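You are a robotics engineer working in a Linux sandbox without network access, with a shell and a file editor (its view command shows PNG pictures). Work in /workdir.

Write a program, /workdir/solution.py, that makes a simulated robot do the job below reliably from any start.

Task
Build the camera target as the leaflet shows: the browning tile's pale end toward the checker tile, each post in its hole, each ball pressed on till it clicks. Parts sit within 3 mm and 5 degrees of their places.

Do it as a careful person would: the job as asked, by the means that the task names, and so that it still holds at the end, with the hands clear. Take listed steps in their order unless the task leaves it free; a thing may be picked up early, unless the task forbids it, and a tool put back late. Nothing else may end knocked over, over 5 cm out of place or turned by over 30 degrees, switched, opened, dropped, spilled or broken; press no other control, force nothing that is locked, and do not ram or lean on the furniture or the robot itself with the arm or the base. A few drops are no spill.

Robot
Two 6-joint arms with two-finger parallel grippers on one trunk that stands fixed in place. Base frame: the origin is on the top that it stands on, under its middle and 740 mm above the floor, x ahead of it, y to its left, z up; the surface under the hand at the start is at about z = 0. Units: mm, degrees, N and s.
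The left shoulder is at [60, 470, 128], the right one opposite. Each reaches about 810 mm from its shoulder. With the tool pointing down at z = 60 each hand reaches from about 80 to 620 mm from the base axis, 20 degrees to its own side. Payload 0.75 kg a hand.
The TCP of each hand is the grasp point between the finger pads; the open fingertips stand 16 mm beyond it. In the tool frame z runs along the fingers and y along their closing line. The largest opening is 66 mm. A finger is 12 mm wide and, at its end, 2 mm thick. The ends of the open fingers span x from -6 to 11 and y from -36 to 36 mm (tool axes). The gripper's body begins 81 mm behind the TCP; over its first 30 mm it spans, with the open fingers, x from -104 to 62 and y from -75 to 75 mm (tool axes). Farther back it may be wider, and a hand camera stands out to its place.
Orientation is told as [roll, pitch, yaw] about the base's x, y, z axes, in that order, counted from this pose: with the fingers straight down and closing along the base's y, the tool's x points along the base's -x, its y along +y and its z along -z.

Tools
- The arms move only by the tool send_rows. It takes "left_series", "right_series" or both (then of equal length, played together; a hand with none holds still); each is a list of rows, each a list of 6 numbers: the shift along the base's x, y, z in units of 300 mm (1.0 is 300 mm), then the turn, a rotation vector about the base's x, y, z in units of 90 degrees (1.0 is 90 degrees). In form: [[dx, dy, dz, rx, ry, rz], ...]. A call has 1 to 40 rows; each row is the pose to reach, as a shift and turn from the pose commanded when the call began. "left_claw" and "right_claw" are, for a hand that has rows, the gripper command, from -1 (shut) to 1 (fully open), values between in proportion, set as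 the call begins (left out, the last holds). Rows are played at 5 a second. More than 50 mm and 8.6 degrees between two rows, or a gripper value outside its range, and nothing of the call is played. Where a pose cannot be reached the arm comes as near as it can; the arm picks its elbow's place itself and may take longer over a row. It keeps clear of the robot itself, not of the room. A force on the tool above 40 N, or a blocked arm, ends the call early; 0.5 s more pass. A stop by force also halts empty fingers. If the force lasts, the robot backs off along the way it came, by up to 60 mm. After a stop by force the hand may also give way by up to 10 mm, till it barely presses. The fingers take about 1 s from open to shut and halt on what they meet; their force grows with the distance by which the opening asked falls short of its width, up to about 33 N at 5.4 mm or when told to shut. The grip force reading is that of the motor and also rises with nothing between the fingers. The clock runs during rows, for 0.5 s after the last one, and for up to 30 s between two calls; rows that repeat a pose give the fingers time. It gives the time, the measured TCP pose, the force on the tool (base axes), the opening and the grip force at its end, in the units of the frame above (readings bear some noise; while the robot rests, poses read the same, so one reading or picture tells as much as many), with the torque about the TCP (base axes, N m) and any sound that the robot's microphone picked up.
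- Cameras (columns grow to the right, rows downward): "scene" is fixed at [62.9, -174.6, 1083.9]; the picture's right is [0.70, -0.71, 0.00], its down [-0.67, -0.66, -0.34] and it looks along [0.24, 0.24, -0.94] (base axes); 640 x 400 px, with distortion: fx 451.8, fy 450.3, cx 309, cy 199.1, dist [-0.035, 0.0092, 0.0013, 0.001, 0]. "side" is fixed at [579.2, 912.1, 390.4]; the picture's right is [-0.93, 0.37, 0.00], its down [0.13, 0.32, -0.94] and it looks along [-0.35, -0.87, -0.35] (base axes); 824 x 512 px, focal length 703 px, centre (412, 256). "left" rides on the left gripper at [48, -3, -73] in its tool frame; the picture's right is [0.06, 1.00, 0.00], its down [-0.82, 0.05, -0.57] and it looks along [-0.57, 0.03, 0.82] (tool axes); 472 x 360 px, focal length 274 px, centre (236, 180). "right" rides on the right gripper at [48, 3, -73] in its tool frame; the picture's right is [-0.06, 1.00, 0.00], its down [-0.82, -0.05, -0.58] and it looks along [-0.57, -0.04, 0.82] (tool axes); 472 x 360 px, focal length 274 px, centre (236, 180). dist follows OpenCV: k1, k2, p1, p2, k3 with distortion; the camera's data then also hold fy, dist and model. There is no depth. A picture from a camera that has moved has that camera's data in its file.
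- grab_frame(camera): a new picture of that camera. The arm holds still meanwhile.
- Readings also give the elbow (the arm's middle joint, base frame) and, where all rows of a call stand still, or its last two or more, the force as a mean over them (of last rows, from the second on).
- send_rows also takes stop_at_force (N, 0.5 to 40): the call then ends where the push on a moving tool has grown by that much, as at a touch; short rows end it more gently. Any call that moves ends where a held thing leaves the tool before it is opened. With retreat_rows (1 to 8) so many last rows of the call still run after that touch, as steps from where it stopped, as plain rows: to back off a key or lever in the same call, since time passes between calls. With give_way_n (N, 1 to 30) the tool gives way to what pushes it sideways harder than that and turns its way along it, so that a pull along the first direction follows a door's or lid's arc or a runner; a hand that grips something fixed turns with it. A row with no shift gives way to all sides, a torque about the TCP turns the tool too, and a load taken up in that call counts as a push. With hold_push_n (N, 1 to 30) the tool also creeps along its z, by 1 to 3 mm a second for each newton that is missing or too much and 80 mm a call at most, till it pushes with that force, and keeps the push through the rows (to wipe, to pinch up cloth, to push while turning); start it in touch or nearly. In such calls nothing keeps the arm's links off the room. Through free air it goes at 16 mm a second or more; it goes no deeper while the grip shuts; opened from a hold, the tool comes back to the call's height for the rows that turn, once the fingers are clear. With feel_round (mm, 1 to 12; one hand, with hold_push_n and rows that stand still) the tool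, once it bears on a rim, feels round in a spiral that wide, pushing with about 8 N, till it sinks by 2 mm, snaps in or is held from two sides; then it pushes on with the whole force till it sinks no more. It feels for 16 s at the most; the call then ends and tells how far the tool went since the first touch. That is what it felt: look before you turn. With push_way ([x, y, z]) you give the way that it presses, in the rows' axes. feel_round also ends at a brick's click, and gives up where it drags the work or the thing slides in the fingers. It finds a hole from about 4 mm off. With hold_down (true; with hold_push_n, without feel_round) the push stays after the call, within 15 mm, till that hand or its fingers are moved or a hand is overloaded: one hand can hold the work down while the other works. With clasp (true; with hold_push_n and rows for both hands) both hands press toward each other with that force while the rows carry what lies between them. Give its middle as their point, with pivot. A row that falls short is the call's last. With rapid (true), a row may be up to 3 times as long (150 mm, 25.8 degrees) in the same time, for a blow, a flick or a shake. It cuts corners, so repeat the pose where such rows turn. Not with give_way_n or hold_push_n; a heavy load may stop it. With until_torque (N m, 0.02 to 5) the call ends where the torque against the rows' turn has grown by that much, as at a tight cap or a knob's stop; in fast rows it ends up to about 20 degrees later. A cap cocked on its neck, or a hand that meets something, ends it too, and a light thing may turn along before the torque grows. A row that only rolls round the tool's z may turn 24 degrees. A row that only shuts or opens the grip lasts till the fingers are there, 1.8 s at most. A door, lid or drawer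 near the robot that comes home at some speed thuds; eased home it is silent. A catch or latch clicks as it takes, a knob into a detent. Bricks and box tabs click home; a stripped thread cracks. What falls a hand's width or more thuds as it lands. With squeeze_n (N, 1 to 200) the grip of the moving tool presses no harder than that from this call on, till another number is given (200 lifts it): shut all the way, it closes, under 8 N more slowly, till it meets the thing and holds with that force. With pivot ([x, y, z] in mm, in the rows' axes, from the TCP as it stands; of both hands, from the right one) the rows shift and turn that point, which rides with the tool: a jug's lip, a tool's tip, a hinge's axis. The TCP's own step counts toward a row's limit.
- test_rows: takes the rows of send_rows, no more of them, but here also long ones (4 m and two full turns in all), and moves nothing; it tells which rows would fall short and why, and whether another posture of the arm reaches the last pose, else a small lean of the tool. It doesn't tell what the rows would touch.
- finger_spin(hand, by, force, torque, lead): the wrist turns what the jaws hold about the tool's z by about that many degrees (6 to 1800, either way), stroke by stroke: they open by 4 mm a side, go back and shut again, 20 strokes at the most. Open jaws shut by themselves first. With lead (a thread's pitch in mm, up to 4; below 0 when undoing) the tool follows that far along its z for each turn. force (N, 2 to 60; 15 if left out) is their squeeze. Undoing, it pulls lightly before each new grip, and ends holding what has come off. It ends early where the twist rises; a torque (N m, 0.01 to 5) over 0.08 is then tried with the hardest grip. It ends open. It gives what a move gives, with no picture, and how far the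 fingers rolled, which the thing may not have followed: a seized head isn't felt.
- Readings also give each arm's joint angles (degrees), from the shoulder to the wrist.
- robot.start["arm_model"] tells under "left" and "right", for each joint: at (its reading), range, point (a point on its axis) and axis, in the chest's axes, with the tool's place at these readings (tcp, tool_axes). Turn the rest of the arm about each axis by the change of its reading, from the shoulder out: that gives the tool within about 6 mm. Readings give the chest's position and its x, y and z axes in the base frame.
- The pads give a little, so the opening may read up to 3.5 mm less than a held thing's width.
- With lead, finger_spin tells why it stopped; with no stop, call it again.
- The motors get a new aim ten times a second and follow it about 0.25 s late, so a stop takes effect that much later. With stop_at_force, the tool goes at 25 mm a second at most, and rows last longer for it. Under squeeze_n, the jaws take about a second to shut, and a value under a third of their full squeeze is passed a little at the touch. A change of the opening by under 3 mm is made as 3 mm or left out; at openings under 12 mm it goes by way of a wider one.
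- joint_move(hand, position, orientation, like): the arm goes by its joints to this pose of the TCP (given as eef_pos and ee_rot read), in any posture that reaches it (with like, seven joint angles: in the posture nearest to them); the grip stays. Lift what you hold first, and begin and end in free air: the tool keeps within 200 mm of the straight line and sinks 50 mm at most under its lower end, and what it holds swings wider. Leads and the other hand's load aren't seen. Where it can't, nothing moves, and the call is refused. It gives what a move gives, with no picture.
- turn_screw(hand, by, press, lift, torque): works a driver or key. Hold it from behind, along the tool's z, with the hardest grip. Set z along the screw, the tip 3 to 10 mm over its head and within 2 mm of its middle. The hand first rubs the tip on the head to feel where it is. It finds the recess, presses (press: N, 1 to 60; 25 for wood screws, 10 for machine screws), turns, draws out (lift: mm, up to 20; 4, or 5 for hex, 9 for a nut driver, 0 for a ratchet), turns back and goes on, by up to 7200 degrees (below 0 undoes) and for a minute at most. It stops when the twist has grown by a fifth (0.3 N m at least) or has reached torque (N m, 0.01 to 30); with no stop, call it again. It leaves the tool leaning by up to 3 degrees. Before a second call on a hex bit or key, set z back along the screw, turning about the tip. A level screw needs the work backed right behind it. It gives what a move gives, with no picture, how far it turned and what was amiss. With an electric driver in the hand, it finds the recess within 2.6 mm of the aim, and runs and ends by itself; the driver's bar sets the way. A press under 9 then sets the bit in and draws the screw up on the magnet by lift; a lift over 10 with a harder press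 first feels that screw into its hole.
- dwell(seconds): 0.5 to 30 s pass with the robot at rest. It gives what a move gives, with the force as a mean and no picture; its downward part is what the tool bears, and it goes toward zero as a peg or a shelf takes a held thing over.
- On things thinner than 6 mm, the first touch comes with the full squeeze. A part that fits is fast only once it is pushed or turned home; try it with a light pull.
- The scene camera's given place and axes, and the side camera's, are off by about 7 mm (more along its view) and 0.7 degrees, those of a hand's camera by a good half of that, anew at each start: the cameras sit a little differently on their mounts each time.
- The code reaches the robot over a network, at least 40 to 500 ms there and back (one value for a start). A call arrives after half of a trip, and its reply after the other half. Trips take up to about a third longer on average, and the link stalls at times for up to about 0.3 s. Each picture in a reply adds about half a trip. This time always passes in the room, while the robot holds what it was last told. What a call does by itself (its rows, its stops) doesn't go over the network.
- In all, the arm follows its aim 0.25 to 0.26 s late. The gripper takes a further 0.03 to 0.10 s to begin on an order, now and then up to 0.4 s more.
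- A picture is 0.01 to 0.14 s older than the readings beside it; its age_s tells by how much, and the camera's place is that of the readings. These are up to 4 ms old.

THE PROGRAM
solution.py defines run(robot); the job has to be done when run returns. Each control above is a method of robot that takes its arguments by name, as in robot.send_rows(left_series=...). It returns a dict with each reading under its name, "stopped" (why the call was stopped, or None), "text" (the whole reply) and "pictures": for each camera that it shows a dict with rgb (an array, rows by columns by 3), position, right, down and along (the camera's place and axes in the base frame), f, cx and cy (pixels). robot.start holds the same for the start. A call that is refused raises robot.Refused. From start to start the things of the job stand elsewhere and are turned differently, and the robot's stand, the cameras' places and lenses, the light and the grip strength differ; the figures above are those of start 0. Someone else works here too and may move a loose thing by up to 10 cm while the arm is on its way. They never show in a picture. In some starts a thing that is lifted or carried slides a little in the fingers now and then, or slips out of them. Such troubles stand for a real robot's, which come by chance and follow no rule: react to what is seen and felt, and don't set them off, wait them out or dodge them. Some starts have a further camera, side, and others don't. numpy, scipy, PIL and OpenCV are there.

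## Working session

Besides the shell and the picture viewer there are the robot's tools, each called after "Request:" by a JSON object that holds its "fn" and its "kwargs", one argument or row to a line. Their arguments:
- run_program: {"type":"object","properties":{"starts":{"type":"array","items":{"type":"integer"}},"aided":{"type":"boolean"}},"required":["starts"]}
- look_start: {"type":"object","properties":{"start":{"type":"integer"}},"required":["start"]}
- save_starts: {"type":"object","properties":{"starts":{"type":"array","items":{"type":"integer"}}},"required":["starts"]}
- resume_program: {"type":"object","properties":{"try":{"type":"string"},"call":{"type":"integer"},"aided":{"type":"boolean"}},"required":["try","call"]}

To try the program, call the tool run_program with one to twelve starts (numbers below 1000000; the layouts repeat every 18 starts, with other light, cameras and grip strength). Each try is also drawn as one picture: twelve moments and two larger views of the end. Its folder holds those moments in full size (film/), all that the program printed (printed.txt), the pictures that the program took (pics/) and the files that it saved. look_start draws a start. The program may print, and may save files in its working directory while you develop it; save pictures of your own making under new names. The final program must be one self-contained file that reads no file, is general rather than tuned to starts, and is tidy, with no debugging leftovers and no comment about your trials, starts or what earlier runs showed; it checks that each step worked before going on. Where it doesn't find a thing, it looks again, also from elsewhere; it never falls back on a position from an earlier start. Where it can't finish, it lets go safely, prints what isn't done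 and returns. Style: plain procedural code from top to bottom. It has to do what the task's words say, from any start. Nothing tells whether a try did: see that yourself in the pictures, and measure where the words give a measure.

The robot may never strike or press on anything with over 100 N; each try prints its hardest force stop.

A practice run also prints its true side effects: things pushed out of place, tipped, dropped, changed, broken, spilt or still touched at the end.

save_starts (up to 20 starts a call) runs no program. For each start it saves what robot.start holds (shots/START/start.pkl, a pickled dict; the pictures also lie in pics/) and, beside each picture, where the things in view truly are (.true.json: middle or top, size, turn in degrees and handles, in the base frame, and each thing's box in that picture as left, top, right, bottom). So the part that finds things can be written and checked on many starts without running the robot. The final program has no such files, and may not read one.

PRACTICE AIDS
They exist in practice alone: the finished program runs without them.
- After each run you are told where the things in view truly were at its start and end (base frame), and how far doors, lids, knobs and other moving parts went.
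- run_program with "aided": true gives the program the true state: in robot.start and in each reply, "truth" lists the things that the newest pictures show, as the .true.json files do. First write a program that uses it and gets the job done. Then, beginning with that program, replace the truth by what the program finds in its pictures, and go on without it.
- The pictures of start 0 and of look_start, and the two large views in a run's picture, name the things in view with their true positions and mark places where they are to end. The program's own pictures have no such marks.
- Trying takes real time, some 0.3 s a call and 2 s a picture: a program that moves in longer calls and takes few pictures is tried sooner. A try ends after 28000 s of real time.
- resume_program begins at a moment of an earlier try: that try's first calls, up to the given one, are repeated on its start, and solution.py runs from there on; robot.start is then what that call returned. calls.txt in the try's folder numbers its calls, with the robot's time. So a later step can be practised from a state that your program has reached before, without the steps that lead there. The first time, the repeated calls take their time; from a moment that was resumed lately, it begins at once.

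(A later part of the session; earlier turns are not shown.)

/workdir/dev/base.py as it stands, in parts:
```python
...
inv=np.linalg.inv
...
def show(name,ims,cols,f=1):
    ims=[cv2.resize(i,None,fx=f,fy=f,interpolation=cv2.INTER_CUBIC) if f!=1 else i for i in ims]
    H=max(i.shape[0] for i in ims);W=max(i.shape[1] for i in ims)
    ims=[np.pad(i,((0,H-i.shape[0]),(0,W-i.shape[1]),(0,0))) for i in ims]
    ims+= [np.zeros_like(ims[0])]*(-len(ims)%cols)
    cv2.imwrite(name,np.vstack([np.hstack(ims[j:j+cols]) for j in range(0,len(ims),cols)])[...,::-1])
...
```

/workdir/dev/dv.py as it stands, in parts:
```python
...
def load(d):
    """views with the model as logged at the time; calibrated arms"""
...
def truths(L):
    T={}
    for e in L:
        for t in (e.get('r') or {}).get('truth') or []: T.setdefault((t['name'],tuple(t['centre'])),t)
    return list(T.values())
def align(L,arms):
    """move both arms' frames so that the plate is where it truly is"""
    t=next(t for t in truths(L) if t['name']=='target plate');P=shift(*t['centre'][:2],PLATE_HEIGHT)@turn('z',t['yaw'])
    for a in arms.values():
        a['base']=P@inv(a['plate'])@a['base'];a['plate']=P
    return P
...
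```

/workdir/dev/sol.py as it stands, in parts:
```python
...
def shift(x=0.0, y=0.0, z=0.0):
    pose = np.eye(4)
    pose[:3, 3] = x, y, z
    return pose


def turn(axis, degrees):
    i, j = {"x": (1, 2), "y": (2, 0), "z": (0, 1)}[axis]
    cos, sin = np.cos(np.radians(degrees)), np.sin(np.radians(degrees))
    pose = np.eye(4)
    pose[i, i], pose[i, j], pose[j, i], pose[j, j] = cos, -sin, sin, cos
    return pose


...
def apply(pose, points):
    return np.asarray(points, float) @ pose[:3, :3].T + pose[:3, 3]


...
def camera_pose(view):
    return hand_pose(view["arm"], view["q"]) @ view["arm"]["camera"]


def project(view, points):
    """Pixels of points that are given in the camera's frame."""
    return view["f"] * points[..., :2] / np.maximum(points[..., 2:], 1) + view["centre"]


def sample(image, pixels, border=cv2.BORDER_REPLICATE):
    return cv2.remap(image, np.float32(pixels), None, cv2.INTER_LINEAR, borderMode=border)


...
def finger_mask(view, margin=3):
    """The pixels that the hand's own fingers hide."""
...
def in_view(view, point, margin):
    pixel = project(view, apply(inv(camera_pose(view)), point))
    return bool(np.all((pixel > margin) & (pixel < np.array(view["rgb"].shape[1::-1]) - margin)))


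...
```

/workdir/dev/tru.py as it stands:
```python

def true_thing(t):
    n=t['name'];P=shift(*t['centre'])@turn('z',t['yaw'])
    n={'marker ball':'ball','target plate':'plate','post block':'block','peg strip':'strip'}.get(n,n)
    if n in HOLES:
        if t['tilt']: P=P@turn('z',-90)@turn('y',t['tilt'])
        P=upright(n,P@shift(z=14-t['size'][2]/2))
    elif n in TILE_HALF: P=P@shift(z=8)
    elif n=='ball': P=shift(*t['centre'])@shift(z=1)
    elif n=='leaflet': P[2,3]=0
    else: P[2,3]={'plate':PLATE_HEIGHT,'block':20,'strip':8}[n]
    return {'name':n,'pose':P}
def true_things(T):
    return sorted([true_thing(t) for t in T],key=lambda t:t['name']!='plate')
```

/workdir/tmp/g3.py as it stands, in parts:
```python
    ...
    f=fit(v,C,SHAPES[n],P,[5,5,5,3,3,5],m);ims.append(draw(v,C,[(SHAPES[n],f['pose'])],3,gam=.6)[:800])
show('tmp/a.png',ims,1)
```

Request:
{"fn": "run_program", "kwargs": {
  "starts": [8,2],
  "aided": true
}}

```text
start 8: the program ran to its end; ended at 667 s after 394 calls; force stops 0; side effects: none; picture: runs/014_start8/film.png
truly, at the start (base frame, mm): target plate middle [333.0, -7.0, 13.0], turned 5.0 degrees; checker tile middle [411.0, -182.0, 8.0], turned 12.0 degrees; browning tile middle [445.0, -407.0, 8.0], turned -74.0 degrees; red post middle [495.0, 296.0, 13.0], turned -16.0 degrees; blue post middle [338.0, 178.0, 51.0], turned 18.0 degrees; green post middle [248.0, 287.0, 44.0], turned 178.0 degrees; yellow post middle [277.0, 129.0, 36.0], turned 22.0 degrees; purple post middle [373.0, 526.0, 29.0], turned -86.0 degrees; marker ball middle [379.0, -290.0, 14.0], turned 120.0 degrees; marker ball middle [292.0, -261.0, 22.0], turned 6.0 degrees; marker ball middle [220.0, -310.0,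 14.0], turned 156.0 degrees; marker ball middle [377.0, -362.0, 14.0], turned 114.0 degrees; marker ball middle [188.0, -397.0, 14.0], turned -24.0 degrees; peg strip middle [300.0, -250.0, 7.0], turned -90.0 degrees; post block middle [350.0, 330.0, 10.0], turned -90.0 degrees; leaflet middle [627.0, -173.0, 133.0], turned -90.0 degrees
truly, at the end (base frame, mm): target plate middle [333.0, -7.0, 13.0], turned 5.0 degrees; checker tile middle [279.0, -62.0, 30.0], turned 5.0 degrees; browning tile middle [385.0, -53.0, 30.0], turned 5.0 degrees; red post middle [238.0, 47.0, 67.0], turned 135.0 degrees; blue post middle [358.0, 57.0, 59.0], turned 11.0 degrees; green post middle [417.0, 62.0, 52.0], turned 169.0 degrees; yellow post middle [302.0, 2.0, 44.0], turned 11.0 degrees; purple post middle [422.0, 12.0, 37.0], turned -140.0 degrees; marker ball middle [422.0, 12.0, 72.0], turned -10.0 degrees; marker ball middle [302.0, 2.0, 86.0], turned 26.0 degrees; marker ball middle [417.0, 62.0, 101.0], turned -94.0 degrees; marker ball middle [358.0, 57.0, 116.0], turned 3.0 degrees; marker ball middle [238.0, 47.0, 131.0], turned -123.0 degrees; post block middle [350.0, 330.0, 10.0], turned -90.0 degrees; peg strip middle [300.0, -250.0, 7.0], turned -90.0 degrees
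] [ 0.4 -0.1  4. ] [10.8, 12.9, 0.1]
   rub 1.5 [ 0.1 -0.7  3.6] [1.4 0.1 4. ] [-2.5, -3.0, 0.8]
  down [-0.5  0.6  1.9] [-2.7, -2.8, 3.4]
  F 6 [ 0.6 -0.8  0.9 -0.1 -0.1  0.1] [-2.2, -3.7, 6.6] 22.1
  F 10 [ 0.8 -0.5  0.8 -0.1 -0.1  0.1] [2.9, 2.1, 14.4] 22.1
  F 14 [ 0.8 -0.8  0.7 -0.1 -0.1 -0.1] [4.3, 3.7, 15.6] 22.1
HEARD 273 snap
  F 18 [ 0.5 -1.2 -0.4 -0.1  0.  -0.1] [1.5, -1.3, 20.9] 22.1
 truth [([422.0, 12.0, 37.0], 0), ([422.0, 12.0, 72.0], 0)]
ball right 180.0 278 489.4
   gap 21.1
  at [ 0.3 -0.2 12. ]
   rub 0 [0.  0.  4.2] [0. 0. 4.] [1.4, 3.4, 3.3]
  down [0.4 0.3 0.8] [1.0, 1.2, 5.7]
  F 6 [ 0.2  0.5  0.7  0.3 -0.  -0. ] [1.0, 0.9, 9.9] 21.1
  F 10 [ 0.2  0.6  0.7  0.2  0.  -0. ] [-1.2, -3.7, 11.1] 21.1
  F 14 [ 0.2  0.3  0.5  0.2 -0.1 -0. ] [3.6, 8.2, 14.8] 21.1
HEARD 302 snap
  F 18 [ 0.   0.4 -0.3  0.1  0.1 -0. ] [-0.2, -0.5, 17.5] 21.1
 truth [([302.0, 2.0, 44.0], 0), ([302.0, 2.0, 86.0], 0)]
ball right 150.0 307 532.5
   gap 21.1
   refit plate m0.00 s0.00 [0. 0. 0. 0. 0. 0.]
   refit plate m0.00 s0.00 [0. 0. 0. 0. 0. 0.]
  at [-1.  -0.2  9.5]
   rub 0 [-1.   0.1  3.4] [0. 0. 4.] [5.6, 8.3, 1.9]
  down [ 0.5 -0.8  1.8] [6.9, 12.0, 5.0]
  F 6 [ 0.3  0.6  1.6  0.4 -0.3 -0. ] [4.6, 8.8, 10.9] 21.1
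  F 10 [ 0.2  0.5  1.6  0.4 -0.1  0. ] [-0.8, -2.3, 9.6] 21.1
  F 14 [0.1 0.5 1.4 0.5 0.1 0.1] [3.0, 5.6, 16.7] 21.1
HEARD 331 snap
  F 18 [-0.1  0.4  0.8  0.4  0.1  0. ] [-4.4, -6.2, 15.8] 21.1
   refit plate m0.00 s0.00 [0. 0. 0. 0. 0. 0.]
 truth [([417.0, 62.0, 52.0], 0), ([417.0, 62.0, 101.0], 0)]
ball right 165.0 336 576.3
   gap 21.8
  at [-0.1  0.2  9.9]
   rub 0 [0.1 0.4 3.7] [0. 0. 4.] [10.8, 18.0, 3.2]
  down [-0.1  0.2  1.8] [10.4, 17.9, 3.1]
  F 6 [-0.8  0.   1.5  0.1  0.1  0.2] [-2.7, -5.6, 4.7] 21.8
  F 10 [-0.7  0.3  1.4  0.2  0.1  0.2] [-3.1, -2.9, 9.1] 21.8
  F 14 [-0.8  0.4  1.3  0.2  0.2  0.1] [-5.5, -8.2, 11.9] 21.8
HEARD 361 snap
  F 18 [-1.3  0.5  0.3  0.4  0.1  0.1] [4.5, 8.3, 22.4] 21.8
 truth [([358.0, 57.0, 59.0], 0), ([358.0, 57.0, 116.0], 0)]
ball right 165.0 366 619.9
   gap 22.1
  at [ 0.1 -0.8 10.4]
   rub 0 [ 0.2 -0.5  3.6] [0. 0. 4.] [-0.2, 3.0, 4.1]
  down [0.3 0.2 0.9] [-2.2, -6.1, 2.8]
  F 6 [ 0.1 -0.2  0.8  0.1  0.2  0.1] [0.5, -0.7, 10.6] 22.1
  F 10 [ 0.3 -0.2  0.7  0.1  0.1  0. ] [0.7, -0.6, 12.6] 22.1
  F 14 [ 0.2 -0.1  0.6  0.1  0.1  0. ] [1.0, 1.3, 17.2] 22.1
HEARD 388 snap
  F 18 [-0.1 -0.3 -0.6 -0.1  0.1  0.1] [-0.8, -1.9, 19.7] 22.1
 truth [([238.0, 47.0, 67.0], 0), ([238.0, 47.0, 131.0], 0)]
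cpu 54

start 2: the program ran to its end; ended at 655 s after 409 calls; force stops 0; side effects: none; picture: runs/014_start2/film.png
truly, at the start (base frame, mm): target plate middle [355.0, -49.0, 13.0], turned -93.0 degrees; checker tile middle [272.0, -534.0, 8.0], turned 104.0 degrees; browning tile middle [359.0, -435.0, 8.0], turned -73.0 degrees; red post middle [187.0, 348.0, 13.0], turned -1.0 degrees; blue post middle [372.0, 175.0, 51.0], turned 144.0 degrees; green post middle [168.0, 92.0, 44.0], turned 38.0 degrees; yellow post middle [398.0, 336.0, 36.0], turned -3.0 degrees; purple post middle [468.0, 216.0, 29.0], turned -126.0 degrees; marker ball middle [323.0, -333.0, 14.0], turned -45.0 degrees; marker ball middle [399.0, -327.0, 14.0], turned -117.0 degrees; marker ball middle [163.0, -8.0, 14.0], turned 151.0 degrees; marker ball middle [374.0, -241.0, 14.0], turned 140.0 degrees; marker ball middle [142.0, -246.0, 14.0], turned 83.0 degrees; post block middle [300.0, 230.0, 10.0], turned -90.0 degrees; peg strip middle [250.0, -350.0, 7.0], turned -90.0 degrees; leaflet middle [563.0, -332.0, 133.0], turned -91.0 degrees
truly, at the end (base frame, mm): target plate middle [355.0, -49.0, 13.0], turned -93.0 degrees; checker tile middle [308.0, 11.0, 30.0], turned -93.0 degrees; browning tile middle [303.0, -94.0, 30.0], turned -93.0 degrees; red post middle [422.0, 38.0, 67.0], turned -19.0 degrees; blue post middle [416.0, -82.0, 59.0], turned 31.0 degrees; green post middle [413.0, -142.0, 52.0], turned -54.0 degrees; yellow post middle [369.0, -20.0, 44.0], turned -35.0 degrees; purple post middle [363.0, -139.0, 37.0], turned -83.0 degrees; marker ball middle [363.0, -139.0, 72.0], turned -32.0 degrees; marker ball middle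 [369.0, -20.0, 86.0], turned -89.0 degrees; marker ball middle [413.0, -142.0, 101.0], turned 117.0 degrees; marker ball middle [416.0, -82.0, 116.0], turned 167.0 degrees; marker ball middle [422.0, 38.0, 131.0], turned -41.0 degrees; peg strip middle [250.0, -350.0, 7.0], turned -90.0 degrees; leaflet middle [563.0, -332.0, 133.0], turned -91.0 degrees; post block middle [300.0, 230.0, 10.0], turned -90.0 degrees
4, 1.3, 5.0]
  F 6 [-0.4  0.3  0.   0.  -0.   0.2] [6.6, 7.7, 5.5] 21.4
  F 10 [-0.7 -0.4  0.3  0.   0.1  0.1] [-3.4, -2.9, 7.4] 21.4
  F 14 [-0.7 -0.3 -0.1 -0.   0.2  0.1] [-6.0, -5.2, 14.0] 21.4
  F 18 [-0.6 -0.2 -0.1 -0.   0.2  0.1] [1.1, 1.1, 16.8] 21.4
HEARD 286 snap
  F 22 [-0.8 -0.1 -1.3 -0.1  0.3  0.1] [2.3, 1.7, 18.4] 21.4
 truth [([363.0, -139.0, 37.0], 0), ([363.0, -139.0, 72.0], 0)]
ball right 180.0 291 487.8
   gap 21.4
  at [ 0.3 -0.1 12.1]
   rub 0 [-0.2 -0.5  2.7] [0. 0. 4.] [-2.3, -3.1, 1.5]
  down [1.6 0.5 1.4] [8.3, 15.0, 4.9]
  F 6 [0.3 0.2 1.2 0.1 0.1 0. ] [8.4, 11.9, 8.1] 21.4
  F 10 [0.2 0.2 1.  0.1 0.  0. ] [-0.7, -1.3, 9.2] 21.4
  F 14 [ 0.2  0.3  0.9  0.1 -0.1  0. ] [4.0, 5.9, 17.3] 21.4
HEARD 317 snap
  F 18 [ 0.1  0.7 -0.2  0.2  0.   0. ] [4.5, 7.6, 23.9] 21.4
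 truth [([369.0, -20.0, 44.0], 0), ([369.0, -20.0, 86.0], 0)]
ball right 180.0 322 528.2
   gap 21.4
  at [ 0.2  0.  11. ]
   rub 0 [0.7 0.1 5.2] [0. 0. 4.] [0.9, 0.1, 3.1]
  down [-0.1  0.8  1.4] [1.5, 1.1, 4.4]
  F 6 [-0.9 -0.5  1.  -0.  -0.1 -0.1] [8.3, 7.3, 8.2] 21.4
  F 10 [-0.9 -0.4  0.8  0.  -0.1 -0.1] [-1.4, -0.9, 12.9] 21.4
HEARD 343 snap
  F 14 [-0.9 -0.7 -0.5  0.  -0.1 -0.1] [4.4, 2.6, 17.9] 21.4
 truth [([413.0, -142.0, 52.0], 0), ([413.0, -142.0, 101.0], 0)]
ball right 180.0 348 560.6
   gap 21.4
  at [ 0.2 -0.3 10.8]
   rub 0 [ 0.7 -0.1  6. ] [0. 0. 4.] [9.4, 10.0, 1.5]
   rub 1 [ 0.2 -0.5  3.6] [-0.3  0.   4. ] [-6.0, -6.7, -3.1]
  down [0.9 0.3 1. ] [5.2, 6.8, 8.7]
  F 6 [ 0.2  0.1  0.9  0.1 -0.1  0.2] [-7.2, -10.2, 3.5] 21.4
  F 10 [ 0.2  0.2  0.8  0.1 -0.1  0.2] [-4.9, -6.6, 7.9] 21.4
  F 14 [ 0.3  0.3  0.6  0.2 -0.1  0.2] [-6.5, -7.8, 12.2] 21.4
HEARD 371 snap
  F 18 [ 0.5 -0.2 -0.6  0.   0.   0.1] [4.0, 6.9, 20.5] 21.4
 truth [([416.0, -82.0, 59.0], 0), ([416.0, -82.0, 116.0], 0)]
ball right 150.0 376 600.8
   gap 22.1
   refit plate m0.00 s0.00 [0. 0. 0. 0. 0. 0.]
   refit plate m0.00 s0.00 [0. 0. 0. 0. 0. 0.]
  at [ 0.7  0.1 11.2]
   rub 0 [ 0.4 -0.2  6.6] [0. 0. 4.] [2.9, 3.9, 3.0]
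   rub 1 [ 0.5 -0.   5.6] [-0.2  0.1  4. ] [-2.0, -3.6, -5.4]
  down [-0.8  0.1  1.2] [6.0, 8.5, 6.2]
  F 6 [-0.1  0.2  1.2  0.3  0.  -0.1] [3.0, 5.7, 8.2] 22.1
  F 10 [-0.3 -0.2  1.   0.3  0.1  0. ] [-2.7, -2.7, 9.4] 22.1
  F 14 [-0.2 -0.   0.8  0.3  0.1  0. ] [-4.0, -6.5, 11.0] 22.1
HEARD 403 snap
  F 18 [-0.4  0.4 -0.3  0.2  0.   0.1] [4.7, 5.0, 20.3] 22.1
   refit plate m0.00 s0.00 [0. 0. 0. 0. 0. 0.]
 truth [([422.0, 38.0, 67.0], 0), ([422.0, 38.0, 131.0], 0)]
cpu 61
```

```bash
cd /workdir && for s in 8 2; do grep -v -E "gap|truth" runs/014_start$s/printed.txt | cut -c1-110 | sed '/^ball/,$d'; done
```

```text
checker tile right 180.0 66 137.2
  at [-0.5 -0.4  6.7]
   rub 0 [-0.4 -0.   0.9] [0. 0. 0.] [-1.2, -0.5, 3.0]
  down [ 0.1 -0.   0.9] [-2.3, -3.6, 3.4]
  F 5 [0.1 0.1 0.8 0.1 0.  0. ] [-1.3, -0.8, 6.9] 49.0
browning tile right 180.0 91 171.9
  at [-0.2  0.2  6.6]
   rub 0 [0.4 0.3 4.2] [0. 0. 0.] [1.5, 2.8, 6.8]
   rub 1 [0.6 0.3 4.1] [-0.2 -0.1  0. ] [-5.8, -5.7, 0.9]
   rub 1.5 [1.6 1.1 4. ] [-0.4 -0.2  0. ] [-3.1, -1.7, 2.4]
   rub 2 [-1.3 -0.6  1.5] [-1.1 -0.7  0. ] [-8.7, -8.9, -0.5]
  down [ 0.2 -0.1 -0. ] [5.0, 6.6, 7.4]
  F 5 [ 0.2 -0.1 -0.   0.1  0.   0. ] [-7.0, -8.6, 3.0] 34.9
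purple post left 165.0 122 232.5
  at [-0.7 -0.3 13.8]
   rub 0 [ 0.5  0.4 11.9] [ 0.  0. 10.] [0.9, -0.9, 3.4]
   rub 1 [0.7 0.6 8.7] [-0.2 -0.2 10. ] [5.4, -6.8, 2.5]
  down [ 0.2  0.2 -0.3] [-1.8, 3.1, 3.5]
  F 5 [ 0.1 -0.  -0.4 -0.1  0.1 -0.1] [7.9, -9.7, 2.9] 14.4
yellow post left 165.0 148 273.9
  at [-0.2 -0.8 17. ]
   rub 0 [-0.2 -0.2 10.4] [ 0.  0. 10.] [0.3, -2.2, 3.5]
  down [ 0.4 -0.2 -0.3] [0.1, -1.0, 3.7]
  F 5 [ 0.4 -0.1 -0.5  0.   0.1  0.1] [6.3, -9.9, 2.3] 14.4
green post left 165.0 173 309.5
  at [ 0.5 -0.1 18. ]
   rub 0 [ 0.8  0.7 11.6] [ 0.  0. 10.] [-0.2, 0.1, 3.1]
  down [ 0.3 -0.  -0.5] [0.5, -0.6, 4.1]
  F 5 [ 0.3 -0.1 -0.6 -0.1  0.   0.1] [8.0, -8.8, 3.4] 14.4
blue post left 165.0 197 347.3
  at [ 0.2  0.2 17.3]
   rub 0 [ 1.4  0.2 10.2] [ 0.  0. 10.] [1.3, 0.4, 1.8]
  down [ 0.2  0.2 -0.5] [0.2, -1.1, 4.6]
  F 5 [ 0.3  0.2 -0.6  0.2  0.   0. ] [-4.6, 7.0, 4.4] 14.7
red post left 120.0 219 378.2
  at [-0.3  0.1 17.7]
   rub 0 [-0.4 -0.2 13.2] [ 0.  0. 10.] [-0.7, 0.5, 5.5]
   rub 1 [ 1.6 -0.2  7.7] [ 0.2  0.1 10. ] [0.3, -11.7, -3.3]
  down [-0.3  0.3 -0.9] [0.2, -1.7, 3.6]
  F 5 [-0.4  0.  -0.8 -0.  -0.   0.1] [-0.4, 12.1, 7.1] 14.4
checker tile right 180.0 67 132.1
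  at [-0.7  1.2  7.4]
   rub 0 [-0.1  1.   3.4] [0. 0. 0.] [2.7, 2.9, 2.3]
   rub 1 [-0.2  1.   2.2] [ 0.1 -0.4  0. ] [0.7, 0.6, -3.8]
   rub 1.5 [0.3 0.4 1.2] [ 0.1 -0.8  0. ] [-6.3, -13.8, -1.0]
  down [0.1 0.  0. ] [-5.5, -11.1, -0.5]
  F 5 [-0.  -0.1 -0.1 -0.1  0.  -0.1] [-2.3, -3.5, -1.0] 49.0
browning tile right 180.0 94 178.3
  at [ 0.2 -0.5  6.4]
   rub 0 [ 0.  -0.2  0.4] [0. 0. 0.] [-0.1, 0.0, 3.3]
  down [-0.1  0.1  0.4] [2.4, 6.2, 3.0]
  F 5 [ 0.   0.2  0.3  0.2 -0.3 -0.1] [4.4, 8.9, 6.5] 35.0
purple post left 150.0 121 215.2
  at [ 1.1  0.9 12.5]
   rub 0 [0.3 0.3 9.6] [ 0.  0. 10.] [-0.9, 1.7, -1.2]
  down [ 0.3  0.2 -0. ] [-5.2, 9.9, 1.3]
  F 5 [ 0.1 -0.  -0.7  0.  -0.1  0. ] [-0.1, 0.0, 3.3] 14.6
yellow post left 165.0 147 250.7
  at [ 0.   0.3 14.8]
   rub 0 [ 1.2 -0.1 13.5] [ 0.  0. 10.] [1.4, -2.1, 4.3]
   rub 1 [ 0.7  0.5 13.5] [-0.5  0.  10. ] [-5.2, 9.6, 2.4]
   rub 1.5 [-1.2  0.1 12.5] [-0.7 -0.2 10. ] [-0.9, 1.5, -2.8]
   rub 2 [-0.5 -0.6 10.1] [-0.3 -0.2 10. ] [6.3, -9.9, -0.3]
  down [-0.2  0.1  1.1] [-0.5, 0.1, 3.2]
  F 5 [-0.5  0.4 -0.2 -0.   0.2 -0. ] [-2.1, 2.2, 2.1] 14.3
green post right 165.0 180 312.8
  at [-0.3  0.3 16.9]
   rub 0 [-0.   0.8 11. ] [ 0.  0. 10.] [1.4, 0.5, 3.7]
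  down [0.  0.2 1. ] [0.7, 1.1, 3.2]
  F 5 [ 0.1  0.3 -0.1  0.1  0.1 -0.1] [0.5, -0.1, 7.1] 14.6
blue post left 150.0 204 352.6
  at [-0.2 -0.5 16.5]
   rub 0 [-0.1 -0.7 11.9] [ 0.  0. 10.] [2.1, -3.7, 3.0]
   rub 1 [ 2.1  1.9 13.7] [ 0.1  0.3 10. ] [-1.7, 1.7, 0.6]
   rub 1.5 [-1.6  0.9 13.9] [-0.8 -0.5 10. ] [-8.8, 14.6, -1.9]
   rub 2 [ 0.3 -1.   9.8] [-0.1 -0.8 10. ] [-6.8, 11.7, -2.7]
  down [0.5 0.7 0.7] [1.9, -1.4, 2.9]
  F 5 [-0.2 -0.3 -0.3 -0.1  0.1 -0.1] [7.5, -11.7, 2.2] 14.6
red post left 120.0 233 406.3
  at [-0.1  0.7 16.2]
   rub 0 [-0.2 -0.2 11.1] [ 0.  0. 10.] [-1.3, -0.5, 3.9]
  down [-0.2 -0.9 -0.7] [-0.3, 0.9, 3.5]
  F 5 [-0.8  0.5 -0.8  0.1  0.1 -0.2] [9.0, -5.3, 0.9] 15.0
   refit plate m0.67 s0.15 [ 0.1  0.1  0.  -0.2 -0.2  0.1]
```

```bash
cd /workdir && cat > tmp/l1.py <<'E'
import sys;sys.path.insert(0,'dev')
from dv import *
ims=[]
for d in sorted(glob.glob('runs/010_*')+glob.glob('runs/009_*')+glob.glob('runs/014_*')):
    L,arms,V=load(d);align(L,arms)
    T=[t for t in truths(L) if t['name']=='leaflet']
    if not T: print(d,'none');continue
    lf=true_thing(T[0])['pose']@shift(0,-97)@turn('x',-36)
    X,Z=np.meshgrid(np.arange(-220,220,.8),np.arange(340,-10,-.8));P=apply(lf,np.dstack([X,X*0,Z]))
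    best=None
    for v in V[:30]:
        px=project(v,apply(inv(camera_pose(v)),P));ok=sample(np.float32(finger_mask(v)==0),px,cv2.BORDER_CONSTANT)
        sc=ok[200:,300:].mean()+.3*ok.mean()
        if best is None or sc>best[0]: best=sc,np.uint8(sample(v['rgb'],px,cv2.BORDER_CONSTANT)),v['hand'],V.index(v) if 0 else v['n']
    im=best[1].copy();cv2.putText(im,str(int(d.split('start')[1])%18),(5,25),0,.8,(255,0,0),2);ims.append(im)
show('tmp/a.png',ims,4,.72)
E
python3 tmp/l1.py
```

```text
(no output)
```

View /workdir/tmp/a.png

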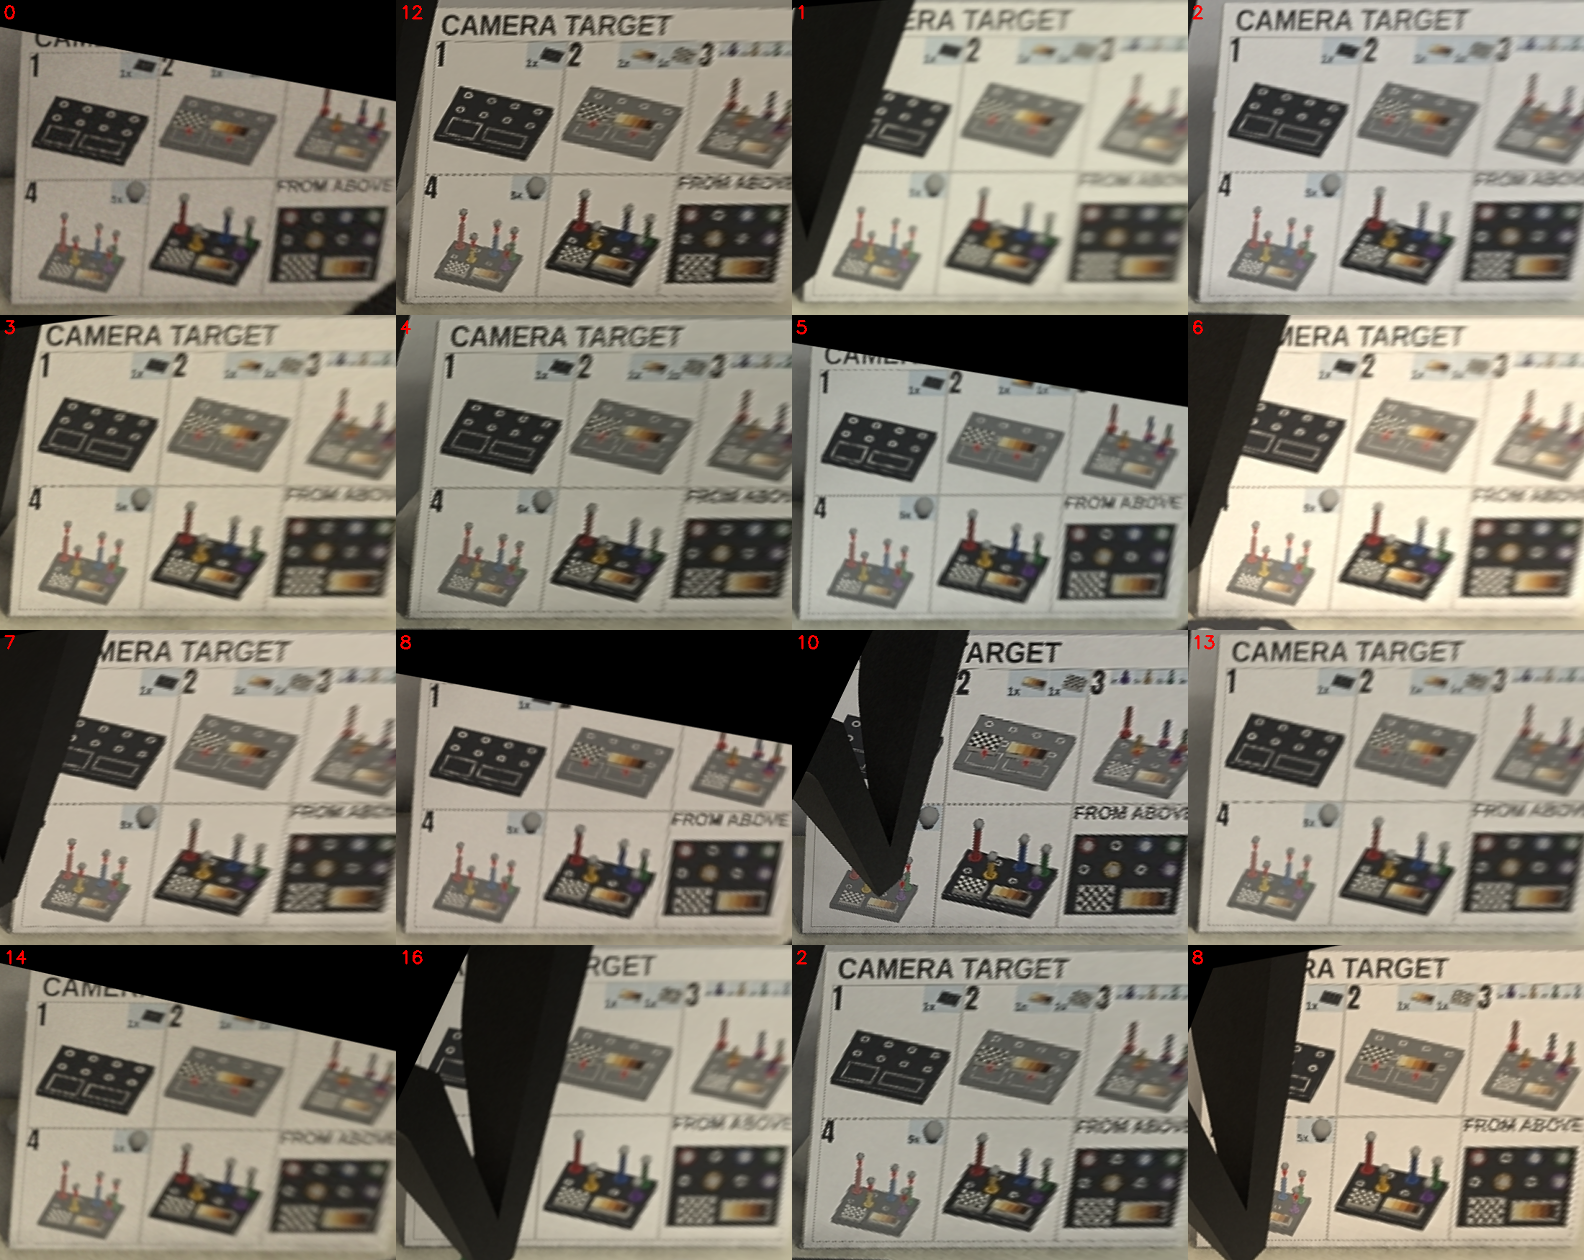

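```bash
cd /workdir && cat > tmp/l2.py <<'E'
import sys;sys.path.insert(0,'dev')
from dv import *
S=[]
for d in sorted(glob.glob('runs/010_*')+glob.glob('runs/014_*'))[::2]:
    L,arms,V=load(d);align(L,arms)
    lf=true_thing([t for t in truths(L) if t['name']=='leaflet'][0])['pose']
    for v in V[:30]:
        if in_view(v,apply(lf,(0,-50,100)),0): S.append((d,v,lf,np.float32(finger_mask(v)==0),inv(camera_pose(v))))
print(len(S))
def rect(sl,y0,res,S=S):
    X,Z=np.meshgrid(np.arange(-230,230,res),np.arange(320,-20,-res));B=apply(shift(0,y0)@turn('x',-sl),np.dstack([X,X*0,Z]));A=0;W=0;Q=0
    for d,v,lf,free,tc in S:
        px=project(v,apply(tc@lf,B));w=sample(free,px,cv2.BORDER_CONSTANT)[...,None];im=sample(v['rgb']/np.float32(v['arm']['table']),px)
        A=A+w*im;W=W+w
    return A/(W+1e-6),W
best=[]
for sl in (20,24,26,28,30,33):
    for y0 in (-102,-97,-92,-87):
        m,W=rect(sl,y0,3);g=m.mean(2)[20:105,10:-10];best.append((np.abs(np.diff(g,axis=1)).mean()+np.abs(np.diff(g,axis=0)).mean(),sl,y0))
print(sorted(best)[::-1][:6]);_,sl,y0=max(best)
m,W=rect(sl,y0,.5);im=np.uint8((m*200).clip(0,255))
for x in range(-200,201,50): cv2.line(im,(int((x+230)*2),0),(int((x+230)*2),680),(255,0,0));cv2.putText(im,str(x),(int((x+230)*2),675),0,.4,(0,0,255))
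for z in range(0,301,50): cv2.line(im,(0,int((320-z)*2)),(920,int((320-z)*2)),(255,0,0));cv2.putText(im,str(z),(0,int((320-z)*2)),0,.4,(0,0,255))
show('tmp/a.png',[im],1)
E
python3 tmp/l2.py
```

```text
72
[(np.float32(0.11578319), 30, -102), (np.float32(0.1119336), 28, -97), (np.float32(0.1084902), 28, -92), (np.float32(0.10826625), 30, -97), (np.float32(0.1007924), 26, -92), (np.float32(0.10011724), 33, -102)]
```

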